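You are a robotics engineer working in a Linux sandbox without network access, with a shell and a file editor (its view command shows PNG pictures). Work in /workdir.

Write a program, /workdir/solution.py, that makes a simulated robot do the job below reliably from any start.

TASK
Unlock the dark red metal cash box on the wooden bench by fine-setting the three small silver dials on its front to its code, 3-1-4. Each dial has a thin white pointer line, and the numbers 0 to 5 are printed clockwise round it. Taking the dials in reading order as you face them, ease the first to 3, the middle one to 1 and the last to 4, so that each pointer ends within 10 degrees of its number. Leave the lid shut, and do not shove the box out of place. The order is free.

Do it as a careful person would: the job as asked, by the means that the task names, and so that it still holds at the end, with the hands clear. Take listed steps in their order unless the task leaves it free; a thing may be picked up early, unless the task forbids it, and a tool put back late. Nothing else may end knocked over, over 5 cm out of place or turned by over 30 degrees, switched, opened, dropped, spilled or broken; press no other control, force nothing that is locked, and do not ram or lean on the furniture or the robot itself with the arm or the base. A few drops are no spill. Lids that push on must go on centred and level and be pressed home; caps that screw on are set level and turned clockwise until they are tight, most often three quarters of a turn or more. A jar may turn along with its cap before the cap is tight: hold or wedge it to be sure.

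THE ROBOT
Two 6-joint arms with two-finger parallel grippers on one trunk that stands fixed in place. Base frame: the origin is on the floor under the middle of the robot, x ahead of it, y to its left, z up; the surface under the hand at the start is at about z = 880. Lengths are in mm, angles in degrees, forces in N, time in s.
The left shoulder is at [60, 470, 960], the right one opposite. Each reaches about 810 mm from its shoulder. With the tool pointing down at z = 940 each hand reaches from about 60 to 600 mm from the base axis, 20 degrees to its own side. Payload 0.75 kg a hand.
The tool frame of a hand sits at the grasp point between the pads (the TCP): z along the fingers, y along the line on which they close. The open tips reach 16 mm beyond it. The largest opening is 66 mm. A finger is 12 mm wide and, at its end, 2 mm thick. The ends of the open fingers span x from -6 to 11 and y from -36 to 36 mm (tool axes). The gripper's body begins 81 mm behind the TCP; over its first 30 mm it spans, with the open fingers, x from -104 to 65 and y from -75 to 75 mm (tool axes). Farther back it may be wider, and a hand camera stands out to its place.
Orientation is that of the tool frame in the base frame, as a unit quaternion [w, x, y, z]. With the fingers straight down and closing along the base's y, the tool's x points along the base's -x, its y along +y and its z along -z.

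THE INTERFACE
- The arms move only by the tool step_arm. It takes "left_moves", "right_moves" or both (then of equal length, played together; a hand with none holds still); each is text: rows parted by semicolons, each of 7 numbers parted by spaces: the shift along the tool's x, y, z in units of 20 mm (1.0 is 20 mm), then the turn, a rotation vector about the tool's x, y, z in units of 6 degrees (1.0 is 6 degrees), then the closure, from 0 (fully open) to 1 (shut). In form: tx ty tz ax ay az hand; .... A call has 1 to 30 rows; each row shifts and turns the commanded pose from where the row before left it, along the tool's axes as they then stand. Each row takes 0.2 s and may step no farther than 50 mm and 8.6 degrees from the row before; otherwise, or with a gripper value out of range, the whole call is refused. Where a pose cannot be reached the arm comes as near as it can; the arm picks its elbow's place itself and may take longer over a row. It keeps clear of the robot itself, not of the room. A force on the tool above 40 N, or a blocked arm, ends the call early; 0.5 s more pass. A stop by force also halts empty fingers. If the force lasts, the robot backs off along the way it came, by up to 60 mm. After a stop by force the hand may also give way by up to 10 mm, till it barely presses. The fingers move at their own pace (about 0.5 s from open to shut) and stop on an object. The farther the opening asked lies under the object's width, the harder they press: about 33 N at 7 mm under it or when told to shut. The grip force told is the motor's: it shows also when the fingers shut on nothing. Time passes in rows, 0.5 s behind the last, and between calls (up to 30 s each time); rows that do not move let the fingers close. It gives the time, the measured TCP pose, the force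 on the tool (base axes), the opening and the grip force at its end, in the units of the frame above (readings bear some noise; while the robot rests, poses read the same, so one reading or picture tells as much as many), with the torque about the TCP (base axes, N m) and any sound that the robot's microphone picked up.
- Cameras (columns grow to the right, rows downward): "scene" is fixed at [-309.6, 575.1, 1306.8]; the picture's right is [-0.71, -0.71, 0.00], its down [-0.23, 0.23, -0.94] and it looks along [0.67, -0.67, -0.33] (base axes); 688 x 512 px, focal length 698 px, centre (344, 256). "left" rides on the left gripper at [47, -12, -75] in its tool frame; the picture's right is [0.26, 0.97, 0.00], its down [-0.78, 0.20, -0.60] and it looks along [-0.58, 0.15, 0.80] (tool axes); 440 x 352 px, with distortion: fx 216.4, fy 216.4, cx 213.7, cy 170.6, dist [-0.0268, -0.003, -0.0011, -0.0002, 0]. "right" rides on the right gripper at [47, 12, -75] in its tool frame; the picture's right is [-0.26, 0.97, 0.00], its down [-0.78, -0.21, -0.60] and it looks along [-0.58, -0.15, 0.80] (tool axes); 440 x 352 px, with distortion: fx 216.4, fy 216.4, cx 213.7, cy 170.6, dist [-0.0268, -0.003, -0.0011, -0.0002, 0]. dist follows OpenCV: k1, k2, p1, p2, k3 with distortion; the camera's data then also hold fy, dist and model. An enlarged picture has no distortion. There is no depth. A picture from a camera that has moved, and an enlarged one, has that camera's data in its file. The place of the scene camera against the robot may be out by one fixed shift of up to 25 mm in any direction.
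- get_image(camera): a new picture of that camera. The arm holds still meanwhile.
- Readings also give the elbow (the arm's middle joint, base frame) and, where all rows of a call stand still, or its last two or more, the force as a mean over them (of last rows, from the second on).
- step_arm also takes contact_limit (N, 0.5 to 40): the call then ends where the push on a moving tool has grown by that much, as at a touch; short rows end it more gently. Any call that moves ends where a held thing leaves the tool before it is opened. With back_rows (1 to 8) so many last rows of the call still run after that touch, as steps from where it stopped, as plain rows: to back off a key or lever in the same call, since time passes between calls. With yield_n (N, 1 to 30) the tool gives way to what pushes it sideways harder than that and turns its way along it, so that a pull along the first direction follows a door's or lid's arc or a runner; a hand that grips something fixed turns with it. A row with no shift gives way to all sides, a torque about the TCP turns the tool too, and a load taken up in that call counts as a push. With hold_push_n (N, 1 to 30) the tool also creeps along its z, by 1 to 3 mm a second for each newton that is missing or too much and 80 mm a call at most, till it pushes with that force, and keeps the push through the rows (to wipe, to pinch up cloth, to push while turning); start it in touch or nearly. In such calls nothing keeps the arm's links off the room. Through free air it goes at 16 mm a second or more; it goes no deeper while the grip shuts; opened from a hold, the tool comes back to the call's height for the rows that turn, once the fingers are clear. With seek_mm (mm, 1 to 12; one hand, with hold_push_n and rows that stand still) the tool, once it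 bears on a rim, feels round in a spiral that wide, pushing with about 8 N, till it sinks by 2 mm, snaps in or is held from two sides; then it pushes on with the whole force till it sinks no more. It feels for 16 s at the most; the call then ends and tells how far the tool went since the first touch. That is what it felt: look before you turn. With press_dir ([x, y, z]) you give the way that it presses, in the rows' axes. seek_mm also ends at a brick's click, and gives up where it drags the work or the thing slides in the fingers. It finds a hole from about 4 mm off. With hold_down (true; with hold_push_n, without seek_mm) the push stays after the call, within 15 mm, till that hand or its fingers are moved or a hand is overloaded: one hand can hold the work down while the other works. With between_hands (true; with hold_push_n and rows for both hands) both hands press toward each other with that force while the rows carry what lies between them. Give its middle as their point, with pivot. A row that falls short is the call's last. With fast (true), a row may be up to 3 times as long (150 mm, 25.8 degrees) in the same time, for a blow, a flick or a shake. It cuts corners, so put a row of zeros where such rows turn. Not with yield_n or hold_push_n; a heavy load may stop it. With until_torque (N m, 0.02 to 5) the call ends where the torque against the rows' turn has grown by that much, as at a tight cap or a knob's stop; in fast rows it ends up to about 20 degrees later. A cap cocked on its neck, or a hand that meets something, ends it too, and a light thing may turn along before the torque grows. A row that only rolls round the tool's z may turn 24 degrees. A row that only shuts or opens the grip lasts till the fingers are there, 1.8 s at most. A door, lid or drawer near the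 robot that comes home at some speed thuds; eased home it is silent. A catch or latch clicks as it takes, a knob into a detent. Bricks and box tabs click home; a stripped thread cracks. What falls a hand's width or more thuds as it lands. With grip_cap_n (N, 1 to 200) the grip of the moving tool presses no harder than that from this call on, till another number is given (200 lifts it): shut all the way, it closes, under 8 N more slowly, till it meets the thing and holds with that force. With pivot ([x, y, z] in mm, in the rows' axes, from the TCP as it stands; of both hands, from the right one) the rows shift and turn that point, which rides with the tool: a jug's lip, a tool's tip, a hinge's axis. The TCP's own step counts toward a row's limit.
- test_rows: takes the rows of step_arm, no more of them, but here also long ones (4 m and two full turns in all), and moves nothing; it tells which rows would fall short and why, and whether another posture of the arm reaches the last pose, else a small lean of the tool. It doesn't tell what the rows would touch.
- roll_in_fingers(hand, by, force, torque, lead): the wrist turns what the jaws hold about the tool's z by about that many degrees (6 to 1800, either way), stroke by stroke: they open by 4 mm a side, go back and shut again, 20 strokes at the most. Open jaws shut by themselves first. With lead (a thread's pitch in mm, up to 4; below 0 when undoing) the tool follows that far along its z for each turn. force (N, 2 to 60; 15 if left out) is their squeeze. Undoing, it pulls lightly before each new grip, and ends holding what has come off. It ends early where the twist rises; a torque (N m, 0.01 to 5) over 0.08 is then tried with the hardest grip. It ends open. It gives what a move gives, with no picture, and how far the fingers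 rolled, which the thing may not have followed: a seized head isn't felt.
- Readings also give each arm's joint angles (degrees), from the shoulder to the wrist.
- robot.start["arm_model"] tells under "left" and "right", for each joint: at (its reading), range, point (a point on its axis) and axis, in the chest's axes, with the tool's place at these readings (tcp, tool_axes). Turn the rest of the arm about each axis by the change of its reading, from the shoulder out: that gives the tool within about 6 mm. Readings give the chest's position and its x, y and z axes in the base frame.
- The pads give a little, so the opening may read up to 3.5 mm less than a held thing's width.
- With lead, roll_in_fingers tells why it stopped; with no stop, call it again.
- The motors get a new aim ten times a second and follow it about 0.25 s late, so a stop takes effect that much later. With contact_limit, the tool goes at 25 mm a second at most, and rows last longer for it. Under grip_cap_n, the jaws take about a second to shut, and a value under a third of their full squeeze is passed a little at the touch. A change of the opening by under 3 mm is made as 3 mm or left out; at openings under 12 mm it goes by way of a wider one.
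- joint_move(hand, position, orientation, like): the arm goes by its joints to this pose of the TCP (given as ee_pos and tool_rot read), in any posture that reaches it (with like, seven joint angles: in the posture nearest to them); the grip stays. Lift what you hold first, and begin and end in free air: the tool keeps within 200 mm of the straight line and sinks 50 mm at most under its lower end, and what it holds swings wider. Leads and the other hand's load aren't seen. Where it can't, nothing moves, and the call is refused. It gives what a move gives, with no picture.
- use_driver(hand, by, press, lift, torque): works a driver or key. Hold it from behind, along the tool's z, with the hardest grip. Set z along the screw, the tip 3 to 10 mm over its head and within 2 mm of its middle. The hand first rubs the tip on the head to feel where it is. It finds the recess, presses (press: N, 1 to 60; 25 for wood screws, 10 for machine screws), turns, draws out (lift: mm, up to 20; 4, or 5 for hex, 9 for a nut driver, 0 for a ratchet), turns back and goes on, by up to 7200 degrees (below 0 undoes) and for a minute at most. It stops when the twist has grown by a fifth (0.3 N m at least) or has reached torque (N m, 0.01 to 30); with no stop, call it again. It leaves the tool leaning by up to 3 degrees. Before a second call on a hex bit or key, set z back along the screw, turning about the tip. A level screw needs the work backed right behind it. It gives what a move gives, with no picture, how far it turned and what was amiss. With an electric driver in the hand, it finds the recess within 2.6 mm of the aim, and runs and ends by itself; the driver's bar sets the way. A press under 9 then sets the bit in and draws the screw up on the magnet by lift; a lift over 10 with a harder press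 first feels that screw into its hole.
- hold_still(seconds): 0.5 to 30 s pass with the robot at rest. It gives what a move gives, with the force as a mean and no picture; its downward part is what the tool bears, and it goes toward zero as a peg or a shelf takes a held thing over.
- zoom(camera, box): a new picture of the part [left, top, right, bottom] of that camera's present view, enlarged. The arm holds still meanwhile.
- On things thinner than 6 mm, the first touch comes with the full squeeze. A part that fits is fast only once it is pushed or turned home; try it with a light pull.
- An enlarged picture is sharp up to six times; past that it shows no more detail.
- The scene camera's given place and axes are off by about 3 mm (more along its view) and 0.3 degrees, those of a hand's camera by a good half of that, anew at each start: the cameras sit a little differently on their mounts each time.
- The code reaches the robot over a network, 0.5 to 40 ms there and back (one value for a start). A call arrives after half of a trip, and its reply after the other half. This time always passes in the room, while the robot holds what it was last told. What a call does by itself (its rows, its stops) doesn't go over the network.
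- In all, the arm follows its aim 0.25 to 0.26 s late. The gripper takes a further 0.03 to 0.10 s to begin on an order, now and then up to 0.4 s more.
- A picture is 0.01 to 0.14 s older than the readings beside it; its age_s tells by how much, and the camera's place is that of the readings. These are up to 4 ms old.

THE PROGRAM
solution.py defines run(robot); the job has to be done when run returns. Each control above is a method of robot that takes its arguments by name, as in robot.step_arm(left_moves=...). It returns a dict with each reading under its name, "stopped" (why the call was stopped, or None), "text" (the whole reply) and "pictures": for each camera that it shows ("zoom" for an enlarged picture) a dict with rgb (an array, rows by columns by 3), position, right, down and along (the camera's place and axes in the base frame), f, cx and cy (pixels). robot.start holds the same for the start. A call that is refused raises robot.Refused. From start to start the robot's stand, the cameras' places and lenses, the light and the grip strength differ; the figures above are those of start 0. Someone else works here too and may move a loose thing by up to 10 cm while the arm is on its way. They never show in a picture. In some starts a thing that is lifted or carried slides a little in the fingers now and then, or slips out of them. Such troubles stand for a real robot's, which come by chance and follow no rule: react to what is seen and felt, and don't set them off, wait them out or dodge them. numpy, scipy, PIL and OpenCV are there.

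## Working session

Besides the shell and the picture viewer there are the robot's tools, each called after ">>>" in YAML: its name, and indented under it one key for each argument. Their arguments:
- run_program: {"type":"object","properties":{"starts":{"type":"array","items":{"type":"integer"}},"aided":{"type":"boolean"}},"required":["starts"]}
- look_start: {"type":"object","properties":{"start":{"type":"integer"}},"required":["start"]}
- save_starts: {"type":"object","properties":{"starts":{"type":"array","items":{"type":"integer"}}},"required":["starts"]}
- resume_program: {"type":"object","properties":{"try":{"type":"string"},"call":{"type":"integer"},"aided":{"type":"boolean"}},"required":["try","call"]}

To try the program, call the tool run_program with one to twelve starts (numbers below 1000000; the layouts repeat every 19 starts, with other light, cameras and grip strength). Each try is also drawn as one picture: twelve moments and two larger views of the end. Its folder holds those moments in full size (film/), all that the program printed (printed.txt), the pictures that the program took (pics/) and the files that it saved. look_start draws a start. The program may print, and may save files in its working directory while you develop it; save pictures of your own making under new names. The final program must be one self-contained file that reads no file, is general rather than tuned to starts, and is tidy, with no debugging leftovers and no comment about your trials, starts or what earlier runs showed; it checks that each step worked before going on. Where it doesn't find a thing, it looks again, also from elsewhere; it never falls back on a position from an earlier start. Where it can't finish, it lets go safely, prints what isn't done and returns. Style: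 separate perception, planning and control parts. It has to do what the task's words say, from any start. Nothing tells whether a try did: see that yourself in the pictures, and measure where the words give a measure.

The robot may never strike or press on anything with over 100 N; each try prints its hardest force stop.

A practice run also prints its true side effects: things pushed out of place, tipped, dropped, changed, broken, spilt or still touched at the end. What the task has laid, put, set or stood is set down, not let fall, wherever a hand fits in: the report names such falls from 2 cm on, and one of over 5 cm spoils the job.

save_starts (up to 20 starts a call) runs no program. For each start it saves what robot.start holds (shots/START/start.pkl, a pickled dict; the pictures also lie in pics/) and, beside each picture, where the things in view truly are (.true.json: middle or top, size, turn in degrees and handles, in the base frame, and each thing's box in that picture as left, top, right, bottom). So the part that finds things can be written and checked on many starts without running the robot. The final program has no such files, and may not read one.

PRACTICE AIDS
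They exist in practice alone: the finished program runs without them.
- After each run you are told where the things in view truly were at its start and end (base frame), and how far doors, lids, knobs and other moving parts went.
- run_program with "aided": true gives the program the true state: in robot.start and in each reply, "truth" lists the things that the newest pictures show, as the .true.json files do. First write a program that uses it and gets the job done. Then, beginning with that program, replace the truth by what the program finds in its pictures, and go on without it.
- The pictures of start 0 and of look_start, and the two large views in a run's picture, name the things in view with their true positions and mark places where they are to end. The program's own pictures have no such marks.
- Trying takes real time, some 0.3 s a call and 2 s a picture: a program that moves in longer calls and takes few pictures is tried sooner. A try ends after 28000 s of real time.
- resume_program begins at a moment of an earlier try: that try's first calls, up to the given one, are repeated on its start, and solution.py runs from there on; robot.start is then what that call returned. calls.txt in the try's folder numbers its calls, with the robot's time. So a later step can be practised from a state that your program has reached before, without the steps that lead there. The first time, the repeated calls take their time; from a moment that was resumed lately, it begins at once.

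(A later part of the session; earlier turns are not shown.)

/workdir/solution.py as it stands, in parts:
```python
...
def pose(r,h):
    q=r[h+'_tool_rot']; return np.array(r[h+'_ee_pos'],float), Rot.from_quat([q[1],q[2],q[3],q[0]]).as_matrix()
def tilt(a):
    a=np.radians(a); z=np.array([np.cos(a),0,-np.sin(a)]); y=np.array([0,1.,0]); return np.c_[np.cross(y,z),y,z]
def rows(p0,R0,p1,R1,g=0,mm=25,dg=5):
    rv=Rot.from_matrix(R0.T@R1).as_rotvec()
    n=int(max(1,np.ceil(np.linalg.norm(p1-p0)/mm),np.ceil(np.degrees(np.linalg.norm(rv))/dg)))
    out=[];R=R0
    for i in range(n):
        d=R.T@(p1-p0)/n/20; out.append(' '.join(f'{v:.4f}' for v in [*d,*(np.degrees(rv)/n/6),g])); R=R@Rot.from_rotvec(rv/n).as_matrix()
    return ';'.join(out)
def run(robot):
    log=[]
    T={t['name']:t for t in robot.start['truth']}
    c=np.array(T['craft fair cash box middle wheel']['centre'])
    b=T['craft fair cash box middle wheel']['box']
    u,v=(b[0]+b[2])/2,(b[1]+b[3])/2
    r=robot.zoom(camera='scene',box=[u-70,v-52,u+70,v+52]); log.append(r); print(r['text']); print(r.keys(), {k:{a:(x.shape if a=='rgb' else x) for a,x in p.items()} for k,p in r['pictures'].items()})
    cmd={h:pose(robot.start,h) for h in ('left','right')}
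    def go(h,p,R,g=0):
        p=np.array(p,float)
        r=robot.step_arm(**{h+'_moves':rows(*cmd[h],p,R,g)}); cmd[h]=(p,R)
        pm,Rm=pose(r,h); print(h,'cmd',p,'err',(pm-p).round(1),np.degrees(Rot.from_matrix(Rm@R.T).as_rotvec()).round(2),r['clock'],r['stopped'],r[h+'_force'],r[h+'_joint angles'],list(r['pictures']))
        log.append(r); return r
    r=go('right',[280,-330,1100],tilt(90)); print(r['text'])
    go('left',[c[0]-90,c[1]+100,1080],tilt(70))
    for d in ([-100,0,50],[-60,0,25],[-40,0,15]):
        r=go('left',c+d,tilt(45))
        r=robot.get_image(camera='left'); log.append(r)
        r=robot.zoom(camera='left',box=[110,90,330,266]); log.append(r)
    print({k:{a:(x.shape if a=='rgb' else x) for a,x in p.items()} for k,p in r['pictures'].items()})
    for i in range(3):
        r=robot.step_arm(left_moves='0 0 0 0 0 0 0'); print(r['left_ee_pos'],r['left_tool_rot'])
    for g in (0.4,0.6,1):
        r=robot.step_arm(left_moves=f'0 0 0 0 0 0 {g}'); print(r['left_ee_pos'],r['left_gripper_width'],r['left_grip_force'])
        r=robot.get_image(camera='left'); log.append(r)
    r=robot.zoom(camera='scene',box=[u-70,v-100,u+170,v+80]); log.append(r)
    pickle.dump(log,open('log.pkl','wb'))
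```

>>> run_program:
  starts: [1]
  aided: true

```text
start 1: the program crashed; ended at 0 s after 0 calls; force stops 0; side effects: none; picture: runs/002_start1/film.png
truly, at the start (base frame, mm): craft fair cash box left wheel middle [369.0, 72.0, 920.0], turned to 100.0 degrees (shut 0.0, open 250.0); craft fair cash box middle wheel middle [369.0, 0.0, 920.0], turned to 150.0 degrees (shut 0.0, open 250.0); craft fair cash box right wheel middle [369.0, -72.0, 920.0], turned to 150.0 degrees (shut 0.0, open 250.0); cash box lid middle [459.0, 0.0, 972.0], turned to -0.0 degrees (shut 0.0, open 100.0); craft fair cash box middle [460.0, 0.0, 922.0], turned -90.0 degrees; bookplate middle [590.0, -145.0, 880.0], turned -93.0 degrees; stuffed envelope middle [580.0, -310.0, 881.0], turned -88.0 degrees; paper rosette middle [595.0, 70.0, 881.0], turned -90.0 degrees; sealing wax bead middle [673.0, -244.0, 888.0], turned -90.0 degrees; paper rosette middle [595.0, 155.0, 881.0], turned -90.0 degrees; sealing wax bead middle [673.0, -270.0, 888.0], turned -90.0 degrees; sealing wax bead middle [673.0, -296.0, 888.0], turned -90.0 degrees; wax bead dish middle [685.0, -270.0, 885.0], turned -90.0 degrees; paper rosette middle [595.0, 240.0, 881.0], turned -90.0 degrees; sealing wax bead middle [697.0, -244.0, 888.0], turned -90.0 degrees; sealing wax bead middle [697.0, -270.0, 888.0], turned -90.0 degrees
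truly, at the end (base frame, mm): craft fair cash box left wheel middle [369.0, 72.0, 920.0], turned to 100.0 degrees (shut 0.0, open 250.0); craft fair cash box middle wheel middle [369.0, 0.0, 920.0], turned to 150.0 degrees (shut 0.0, open 250.0); craft fair cash box right wheel middle [369.0, -72.0, 920.0], turned to 150.0 degrees (shut 0.0, open 250.0); cash box lid middle [459.0, 0.0, 972.0], turned to -0.0 degrees (shut 0.0, open 100.0); craft fair cash box middle [460.0, 0.0, 922.0], turned -90.0 degrees; bookplate middle [590.0, -145.0, 880.0], turned -93.0 degrees; stuffed envelope middle [580.0, -310.0, 881.0], turned -88.0 degrees; paper rosette middle [595.0, 70.0, 881.0], turned -90.0 degrees; sealing wax bead middle [673.0, -244.0, 888.0], turned -90.0 degrees; paper rosette middle [595.0, 155.0, 881.0], turned -90.0 degrees; sealing wax bead middle [673.0, -270.0, 888.0], turned -90.0 degrees; sealing wax bead middle [673.0, -296.0, 888.0], turned -90.0 degrees; wax bead dish middle [685.0, -270.0, 885.0], turned -90.0 degrees; paper rosette middle [595.0, 240.0, 881.0], turned -90.0 degrees; sealing wax bead middle [697.0, -244.0, 888.0], turned -90.0 degrees; sealing wax bead middle [697.0, -270.0, 888.0], turned -90.0 degrees
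truly, parts that move: craft fair cash box left wheel turns from 0 (shut) to 250 (open) degrees: 100 at the start, 100 to 100 on the way, 100 at the end; craft fair cash box middle wheel turns from 0 (shut) to 250 (open) degrees: 150 at the start, 150 to 150 on the way, 150 at the end; craft fair cash box right wheel turns from 0 (shut) to 250 (open) degrees: 150 at the start, 150 to 150 on the way, 150 at the end; cash box lid turns from 0 (shut) to 100 (open) degrees: -0 at the start, -0 to -0 on the way, -0 at the end
Traceback (most recent call last):
  File "solution.py", line 18, in run
    b=T['craft fair cash box middle wheel']['box']
      ~~~~~~~~~~~~~~~~~~~~~~~~~~~~~~~~~~~~~^^^^^^^
KeyError: 'box'
```

```bash
cd /workdir; python3 - <<'E'
s=open('solution.py').read()
s=s.replace("""    b=T['craft fair cash box middle wheel']['box']
    u,v=(b[0]+b[2])/2,(b[1]+b[3])/2
""","""    P=robot.start['pictures']['scene']; d=c-P['position']
    u=float(P['cx']+P['f']*(d@P['right'])/(d@P['along'])); v=float(P['cy']+P['f']*(d@P['down'])/(d@P['along']))
""")
open('solution.py','w').write(s)
E
```

```text
(no output)
```

>>> run_program:
  starts: [1]
  aided: true

```text
start 1: the program ran to its end; ended at 12 s after 22 calls; force stops 0; side effects: none; picture: runs/003_start1/film.png
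truly, at the start (base frame, mm): craft fair cash box left wheel middle [369.0, 72.0, 920.0], turned to 100.0 degrees (shut 0.0, open 250.0); craft fair cash box middle wheel middle [369.0, 0.0, 920.0], turned to 150.0 degrees (shut 0.0, open 250.0); craft fair cash box right wheel middle [369.0, -72.0, 920.0], turned to 150.0 degrees (shut 0.0, open 250.0); cash box lid middle [459.0, 0.0, 972.0], turned to -0.0 degrees (shut 0.0, open 100.0); craft fair cash box middle [460.0, 0.0, 922.0], turned -90.0 degrees; bookplate middle [590.0, -145.0, 880.0], turned -93.0 degrees; stuffed envelope middle [580.0, -310.0, 881.0], turned -88.0 degrees; paper rosette middle [595.0, 70.0, 881.0], turned -90.0 degrees; sealing wax bead middle [673.0, -244.0, 888.0], turned -90.0 degrees; paper rosette middle [595.0, 155.0, 881.0], turned -90.0 degrees; sealing wax bead middle [673.0, -270.0, 888.0], turned -90.0 degrees; sealing wax bead middle [673.0, -296.0, 888.0], turned -90.0 degrees; wax bead dish middle [685.0, -270.0, 885.0], turned -90.0 degrees; paper rosette middle [595.0, 240.0, 881.0], turned -90.0 degrees; sealing wax bead middle [697.0, -244.0, 888.0], turned -90.0 degrees; sealing wax bead middle [697.0, -270.0, 888.0], turned -90.0 degrees
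truly, at the end (base frame, mm): craft fair cash box left wheel middle [369.0, 72.0, 920.0], turned to 100.0 degrees (shut 0.0, open 250.0); craft fair cash box middle wheel middle [369.0, 0.0, 920.0], turned to 150.0 degrees (shut 0.0, open 250.0); craft fair cash box right wheel middle [369.0, -72.0, 920.0], turned to 150.0 degrees (shut 0.0, open 250.0); craft fair cash box middle [460.0, 0.0, 922.0], turned -90.0 degrees; cash box lid middle [459.0, 0.0, 972.0], turned to -0.0 degrees (shut 0.0, open 100.0); paper rosette middle [595.0, 70.0, 881.0], turned -90.0 degrees; bookplate middle [590.0, -145.0, 880.0], turned -93.0 degrees; stuffed envelope middle [580.0, -310.0, 881.0], turned -88.0 degrees; stuffed envelope middle [580.0, -475.0, 881.0], turned -93.0 degrees; sealing wax bead middle [673.0, -244.0, 888.0], turned -90.0 degrees; wax seal stamp middle [685.0, -360.0, 925.0], turned -90.0 degrees; sealing wax bead middle [673.0, -270.0, 888.0], turned -90.0 degrees; sealing wax bead middle [697.0, -244.0, 888.0], turned -90.0 degrees
truly, parts that move: craft fair cash box left wheel turns from 0 (shut) to 250 (open) degrees: 100 at the start, 100 to 100 on the way, 100 at the end; craft fair cash box middle wheel turns from 0 (shut) to 250 (open) degrees: 150 at the start, 150 to 150 on the way, 150 at the end; craft fair cash box right wheel turns from 0 (shut) to 250 (open) degrees: 150 at the start, 150 to 150 on the way, 150 at the end; cash box lid turns from 0 (shut) to 100 (open) degrees: -0 at the start, -0 to -0 on the way, -0 at the end
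4.91 times; it has an f, cx and cy of its own
dict_keys(['stopped', 'text', '4.91 times; it has an f, cx and cy of its own', 'truth', 'pictures']) {'zoom': {'position': array([-260. ,  472. , 1165.3]), 'right': array([-0.7538, -0.6572,  0.    ]), 'down': array([-0.1129,  0.1295, -0.9851]), 'along': array([ 0.6474, -0.7425, -0.1718]), 'f': 3456.5, 'cx': 1052.6, 'cy': -217.2, 'age_s': 0.11, 'rgb': (512, 688, 3)}}
right cmd [ 280. -330. 1100.] err [ 1.7  2.3 -1.4] [0.11 0.23 0.23] 2.2 None [11.0, 7.8, 5.8] [32.6, -17.6, 0.0, 101.0, 0.2, 96.7, 32.4] []
clock: 2.2
left_ee_pos: [260.5, 128.6, 1101.9]
left_tool_rot: [-0.003, 0.0, 1.0, 0.005]
left_force: [-1.2, 2.3, -2.9]
left_wrist_torque: [-0.21, -0.02, -0.03]
left_gripper_width: 66.0
left_grip_force: 0.0
left_joint angles: [59.6, 8.5, 0.0, 71.2, 0.1, 101.0, 59.5]
left_elbow: [112.1, 381.0, 1248.0]
right_ee_pos: [281.7, -327.7, 1098.6]
right_tool_rot: [-0.002, -0.002, 1.0, 0.001]
right_force: [11.0, 7.8, 5.8]
right_wrist_torque: [0.16, -0.42, -0.08]
right_gripper_width: 66.0
right_grip_force: 0.1
right_joint angles: [32.6, -17.6, 0.0, 101.0, 0.2, 96.7, 32.4]
right_elbow: [30.8, -488.0, 1264.0]
right joints allow a turn about the tool's z of: [140.0, -200.0]
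chest position: [-0.0, -0.1, 959.9]
chest axes: [[1.0, 0.0, 0.0], [0.0, 1.0, 0.0], [0.0, 0.0, 1.0]]
left cmd [ 279.  100. 1080.] err [ 0.  -0.8 -2.9] [ 0.49  0.55 -0.15] 3.7 None [5.5, -11.9, 7.2] [67.7, 8.4, 0.0, 78.3, -18.1, 86.3, 67.5] []
left cmd [269.   0. 970.] err [1.5 2.9 3.7] [0.34 0.33 0.39] 5.4 None [-2.8, 15.6, -0.7] [81.5, 26.4, 0.0, 80.4, -46.9, 72.8, 96.2] []
left cmd [309.   0. 945.] err [-2.9  0.4  5.4] [-0.18  0.08  0.42] 6.4 None [-3.9, 10.4, 0.9] [77.4, 29.4, 0.0, 80.1, -48.1, 67.7, 95.9] []
left cmd [329.   0. 935.] err [-2.6  1.4  4.5] [-0.07  0.23  0.47] 7.2 None [-4.1, 14.2, 1.1] [75.0, 30.9, 0.0, 79.8, -48.6, 65.4, 95.1] []
{'zoom': {'position': array([239.6, -10.9, 960. ]), 'right': array([-0.1888,  0.9646, -0.1841]), 'down': array([0.1279, 0.21  , 0.9693]), 'along': array([ 0.9737,  0.1594, -0.163 ]), 'f': 425.2, 'cx': 207.1, 'cy': 160.0, 'age_s': 0.118, 'rgb': (351, 440, 3)}}
[326.8, 1.1, 939.6] [0.382, -0.003, 0.924, 0.0]
[326.9, 1.0, 939.6] [0.382, -0.003, 0.924, 0.0]
[327.0, 1.0, 939.5] [0.382, -0.003, 0.924, 0.0]
[327.4, 0.3, 939.7] 40.0 0.0
[327.7, 0.3, 939.8] 26.0 0.1
[327.6, 0.2, 940.0] 0.0 23.5
```

```bash
cd /workdir; ls -R runs/003_start1 | head -60; cat runs/003_start1/calls.txt | cut -c1-150; python3 - <<'E'
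import pickle, numpy as np
from PIL import Image
L=pickle.load(open('runs/003_start1/log.pkl','rb'))
P=[p for r in L for p in r['pictures'].values()]
print([p['rgb'].shape for p in P])
def pad(a,h,w):
    o=np.zeros((h,w,3),np.uint8); o[:a.shape[0],:a.shape[1]]=a; return o
Image.fromarray(np.hstack([pad(P[0]['rgb'],520,688),pad(P[-1]['rgb'],520,688)])).save('pics/a.png')
H=[pad(p['rgb'],352,440) for p in P[1:-1]]
Image.fromarray(np.vstack([np.hstack(H[0:6:2]),np.hstack(H[1:6:2]),np.hstack(H[6:9])])).save('pics/b.png')
E
```

```text
runs/003_start1:
calls.txt
film
film.png
log.pkl
pics
printed.txt
solution.py

runs/003_start1/film:
00_0s.png
01_0s.png
02_5s.png
03_5s.png
04_5s.png
05_5s.png
06_11s.png
07_11s.png
08_11s.png
09_11s.png
10_12s.png
11_12s.png

runs/003_start1/pics:
000_left.json
000_left.png
000_right.json
000_right.png
000_scene.json
000_scene.png
001_zoom.json
001_zoom.png
006_left.json
006_left.png
007_zoom.json
007_zoom.png
009_left.json
009_left.png
010_zoom.json
010_zoom.png
012_left.json
012_left.png
013_zoom.json
013_zoom.png
018_left.json
018_left.png
021_left.json
021_left.png
023_left.json
023_left.png
024_zoom.json
024_zoom.png
1 0.1 s zoom
2 2.2 s step_arm
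3 3.7 s step_arm
4 5.4 s step_arm
5 5.5 s get_image
6 5.5 s zoom
7 6.4 s step_arm
8 6.4 s get_image
9 6.5 s zoom
10 7.2 s step_arm
11 7.2 s get_image
12 7.2 s zoom
13 8.0 s step_arm
14 8.7 s step_arm
15 9.4 s step_arm
16 10.3 s step_arm
17 10.3 s get_image
18 11.3 s step_arm
19 11.3 s get_image
20 12.2 s step_arm
21 12.2 s get_image
22 12.2 s zoom
[(512, 688, 3), (352, 440, 3), (351, 440, 3), (352, 440, 3), (351, 440, 3), (352, 440, 3), (351, 440, 3), (352, 440, 3), (352, 440, 3), (352, 440, 3), (512, 688, 3)]
```

View /workdir/pics/a.png

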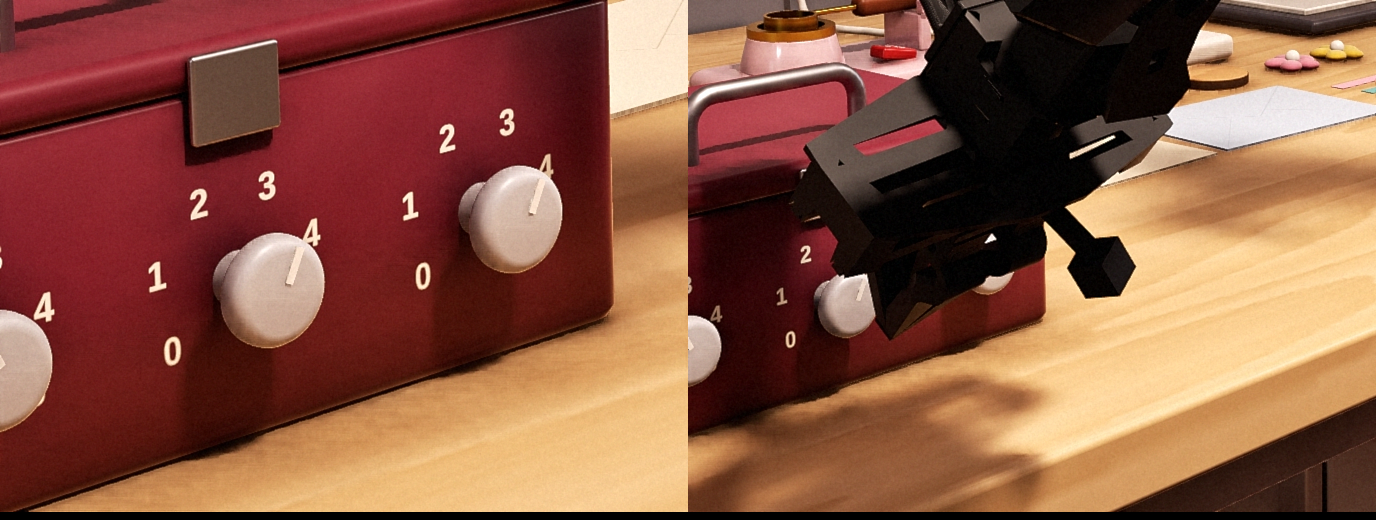

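View /workdir/pics/b.png

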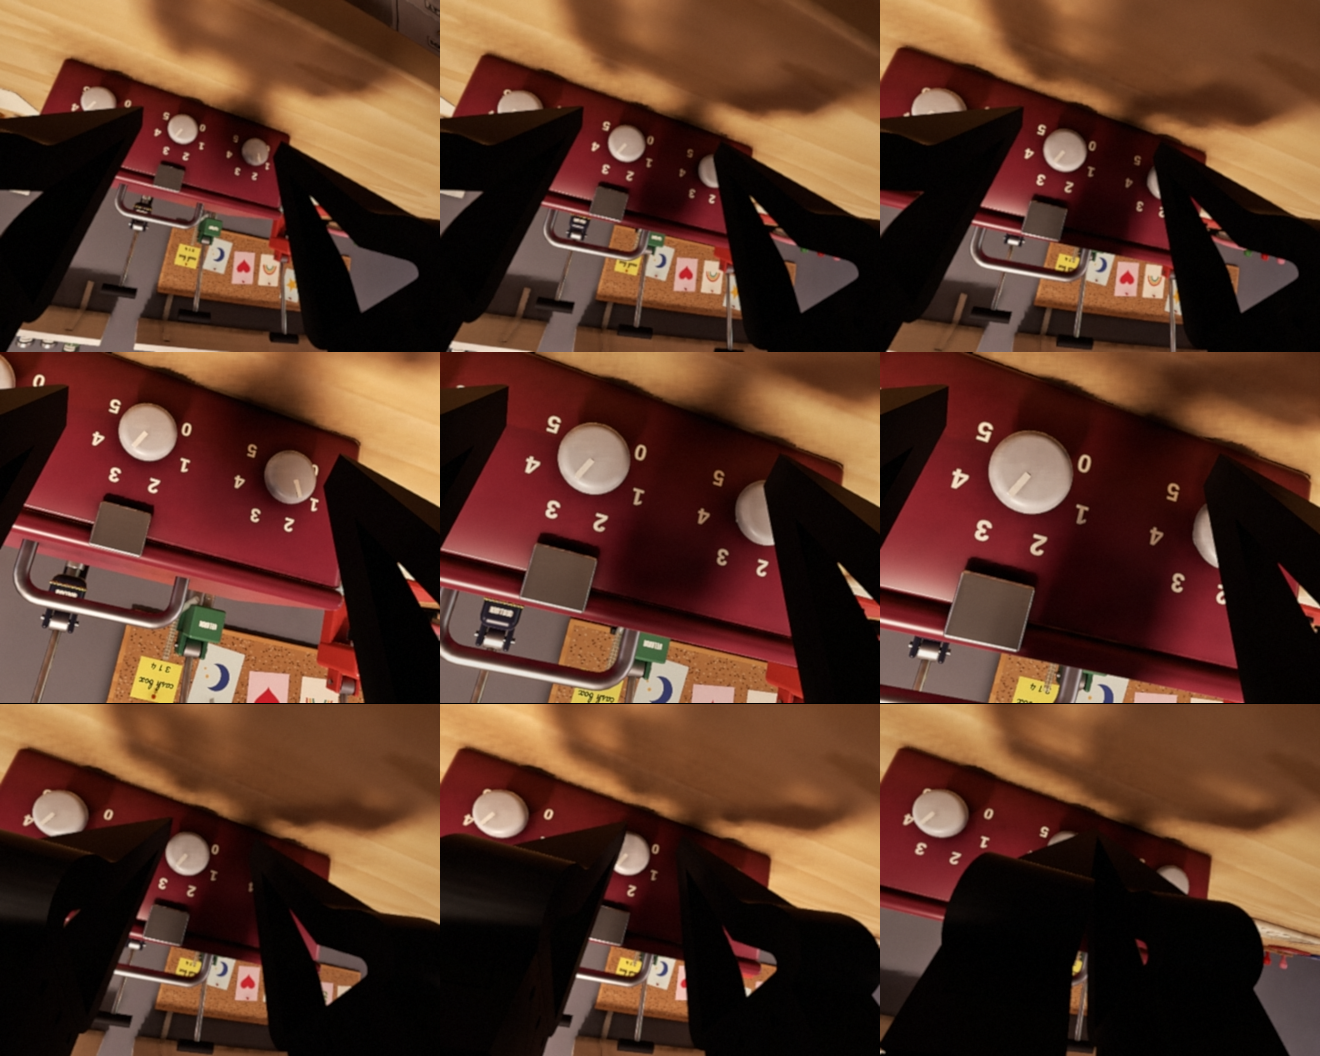

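```bash
cd /workdir; python3 - <<'E'
s=open('solution.py').read()
s=s[:s.index('def run(robot)')]+'''
def proj(P,c):
    d=c-P['position']
    return float(P['cx']+P['f']*(d@P['right'])/(d@P['along'])), float(P['cy']+P['f']*(d@P['down'])/(d@P['along'])), float(d@P['along'])
def run(robot):
    log=[]
    T={t['name']:t for t in robot.start['truth']}
    c=np.array(T['craft fair cash box middle wheel']['centre'])
    cmd={h:pose(robot.start,h) for h in ('left','right')}
    def go(h,p,R,g=0):
        p=np.array(p,float)
        r=robot.step_arm(**{h+'_moves':rows(*cmd[h],p,R,g)}); cmd[h]=(p,R)
        pm,Rm=pose(r,h); print(h,'cmd',p,'err',(pm-p).round(1),np.degrees(Rot.from_matrix(Rm@R.T).as_rotvec()).round(2),r['clock'],r['stopped'],r[h+'_force'],r[h+'_joint angles'])
        return r
    def shot(h,r,tag,zooms=()):
        P=robot.get_image(camera=h)['pictures'][h]
        Z=[]
        for pt,half in zooms:
            u,v,d=proj(P,pt); s=half*P['f']/d
            try: Z.append(robot.zoom(camera=h,box=[u-s*1.25,v-s,u+s*1.25,v+s])['pictures']['zoom'])
            except robot.Refused as e: print(e)
        log.append(dict(hand=h,tag=tag,reading={k:v for k,v in r.items() if k not in('truth','pictures')},pic=P,zooms=Z,c=c))
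    go('right',[280,-350,1100],tilt(90))
    for h,sg in (('left',1),('right',-1)):
        go(h,[c[0]-110,c[1]+sg*100,1090],tilt(70))
        r=go(h,c+[-130,0,125],tilt(40)); shot(h,r,'survey',[(c,100)])
        r=go(h,c+[-90,0,70],tilt(40)); shot(h,r,'mid')
        for k in ((1,0) if sg>0 else (-1,)):
            d=c+[0,72*k,0]
            r=go(h,d+[-40,0,25],tilt(45)); shot(h,r,f'near{k}',[(d,35)])
        go(h,[c[0]-110,c[1]+sg*100,1090],tilt(70))
        if sg>0: go(h,[280,350,1100],tilt(90))
    pickle.dump(log,open('log.pkl','wb'))
'''
open('solution.py','w').write(s)
E
```

```text
(no output)
```

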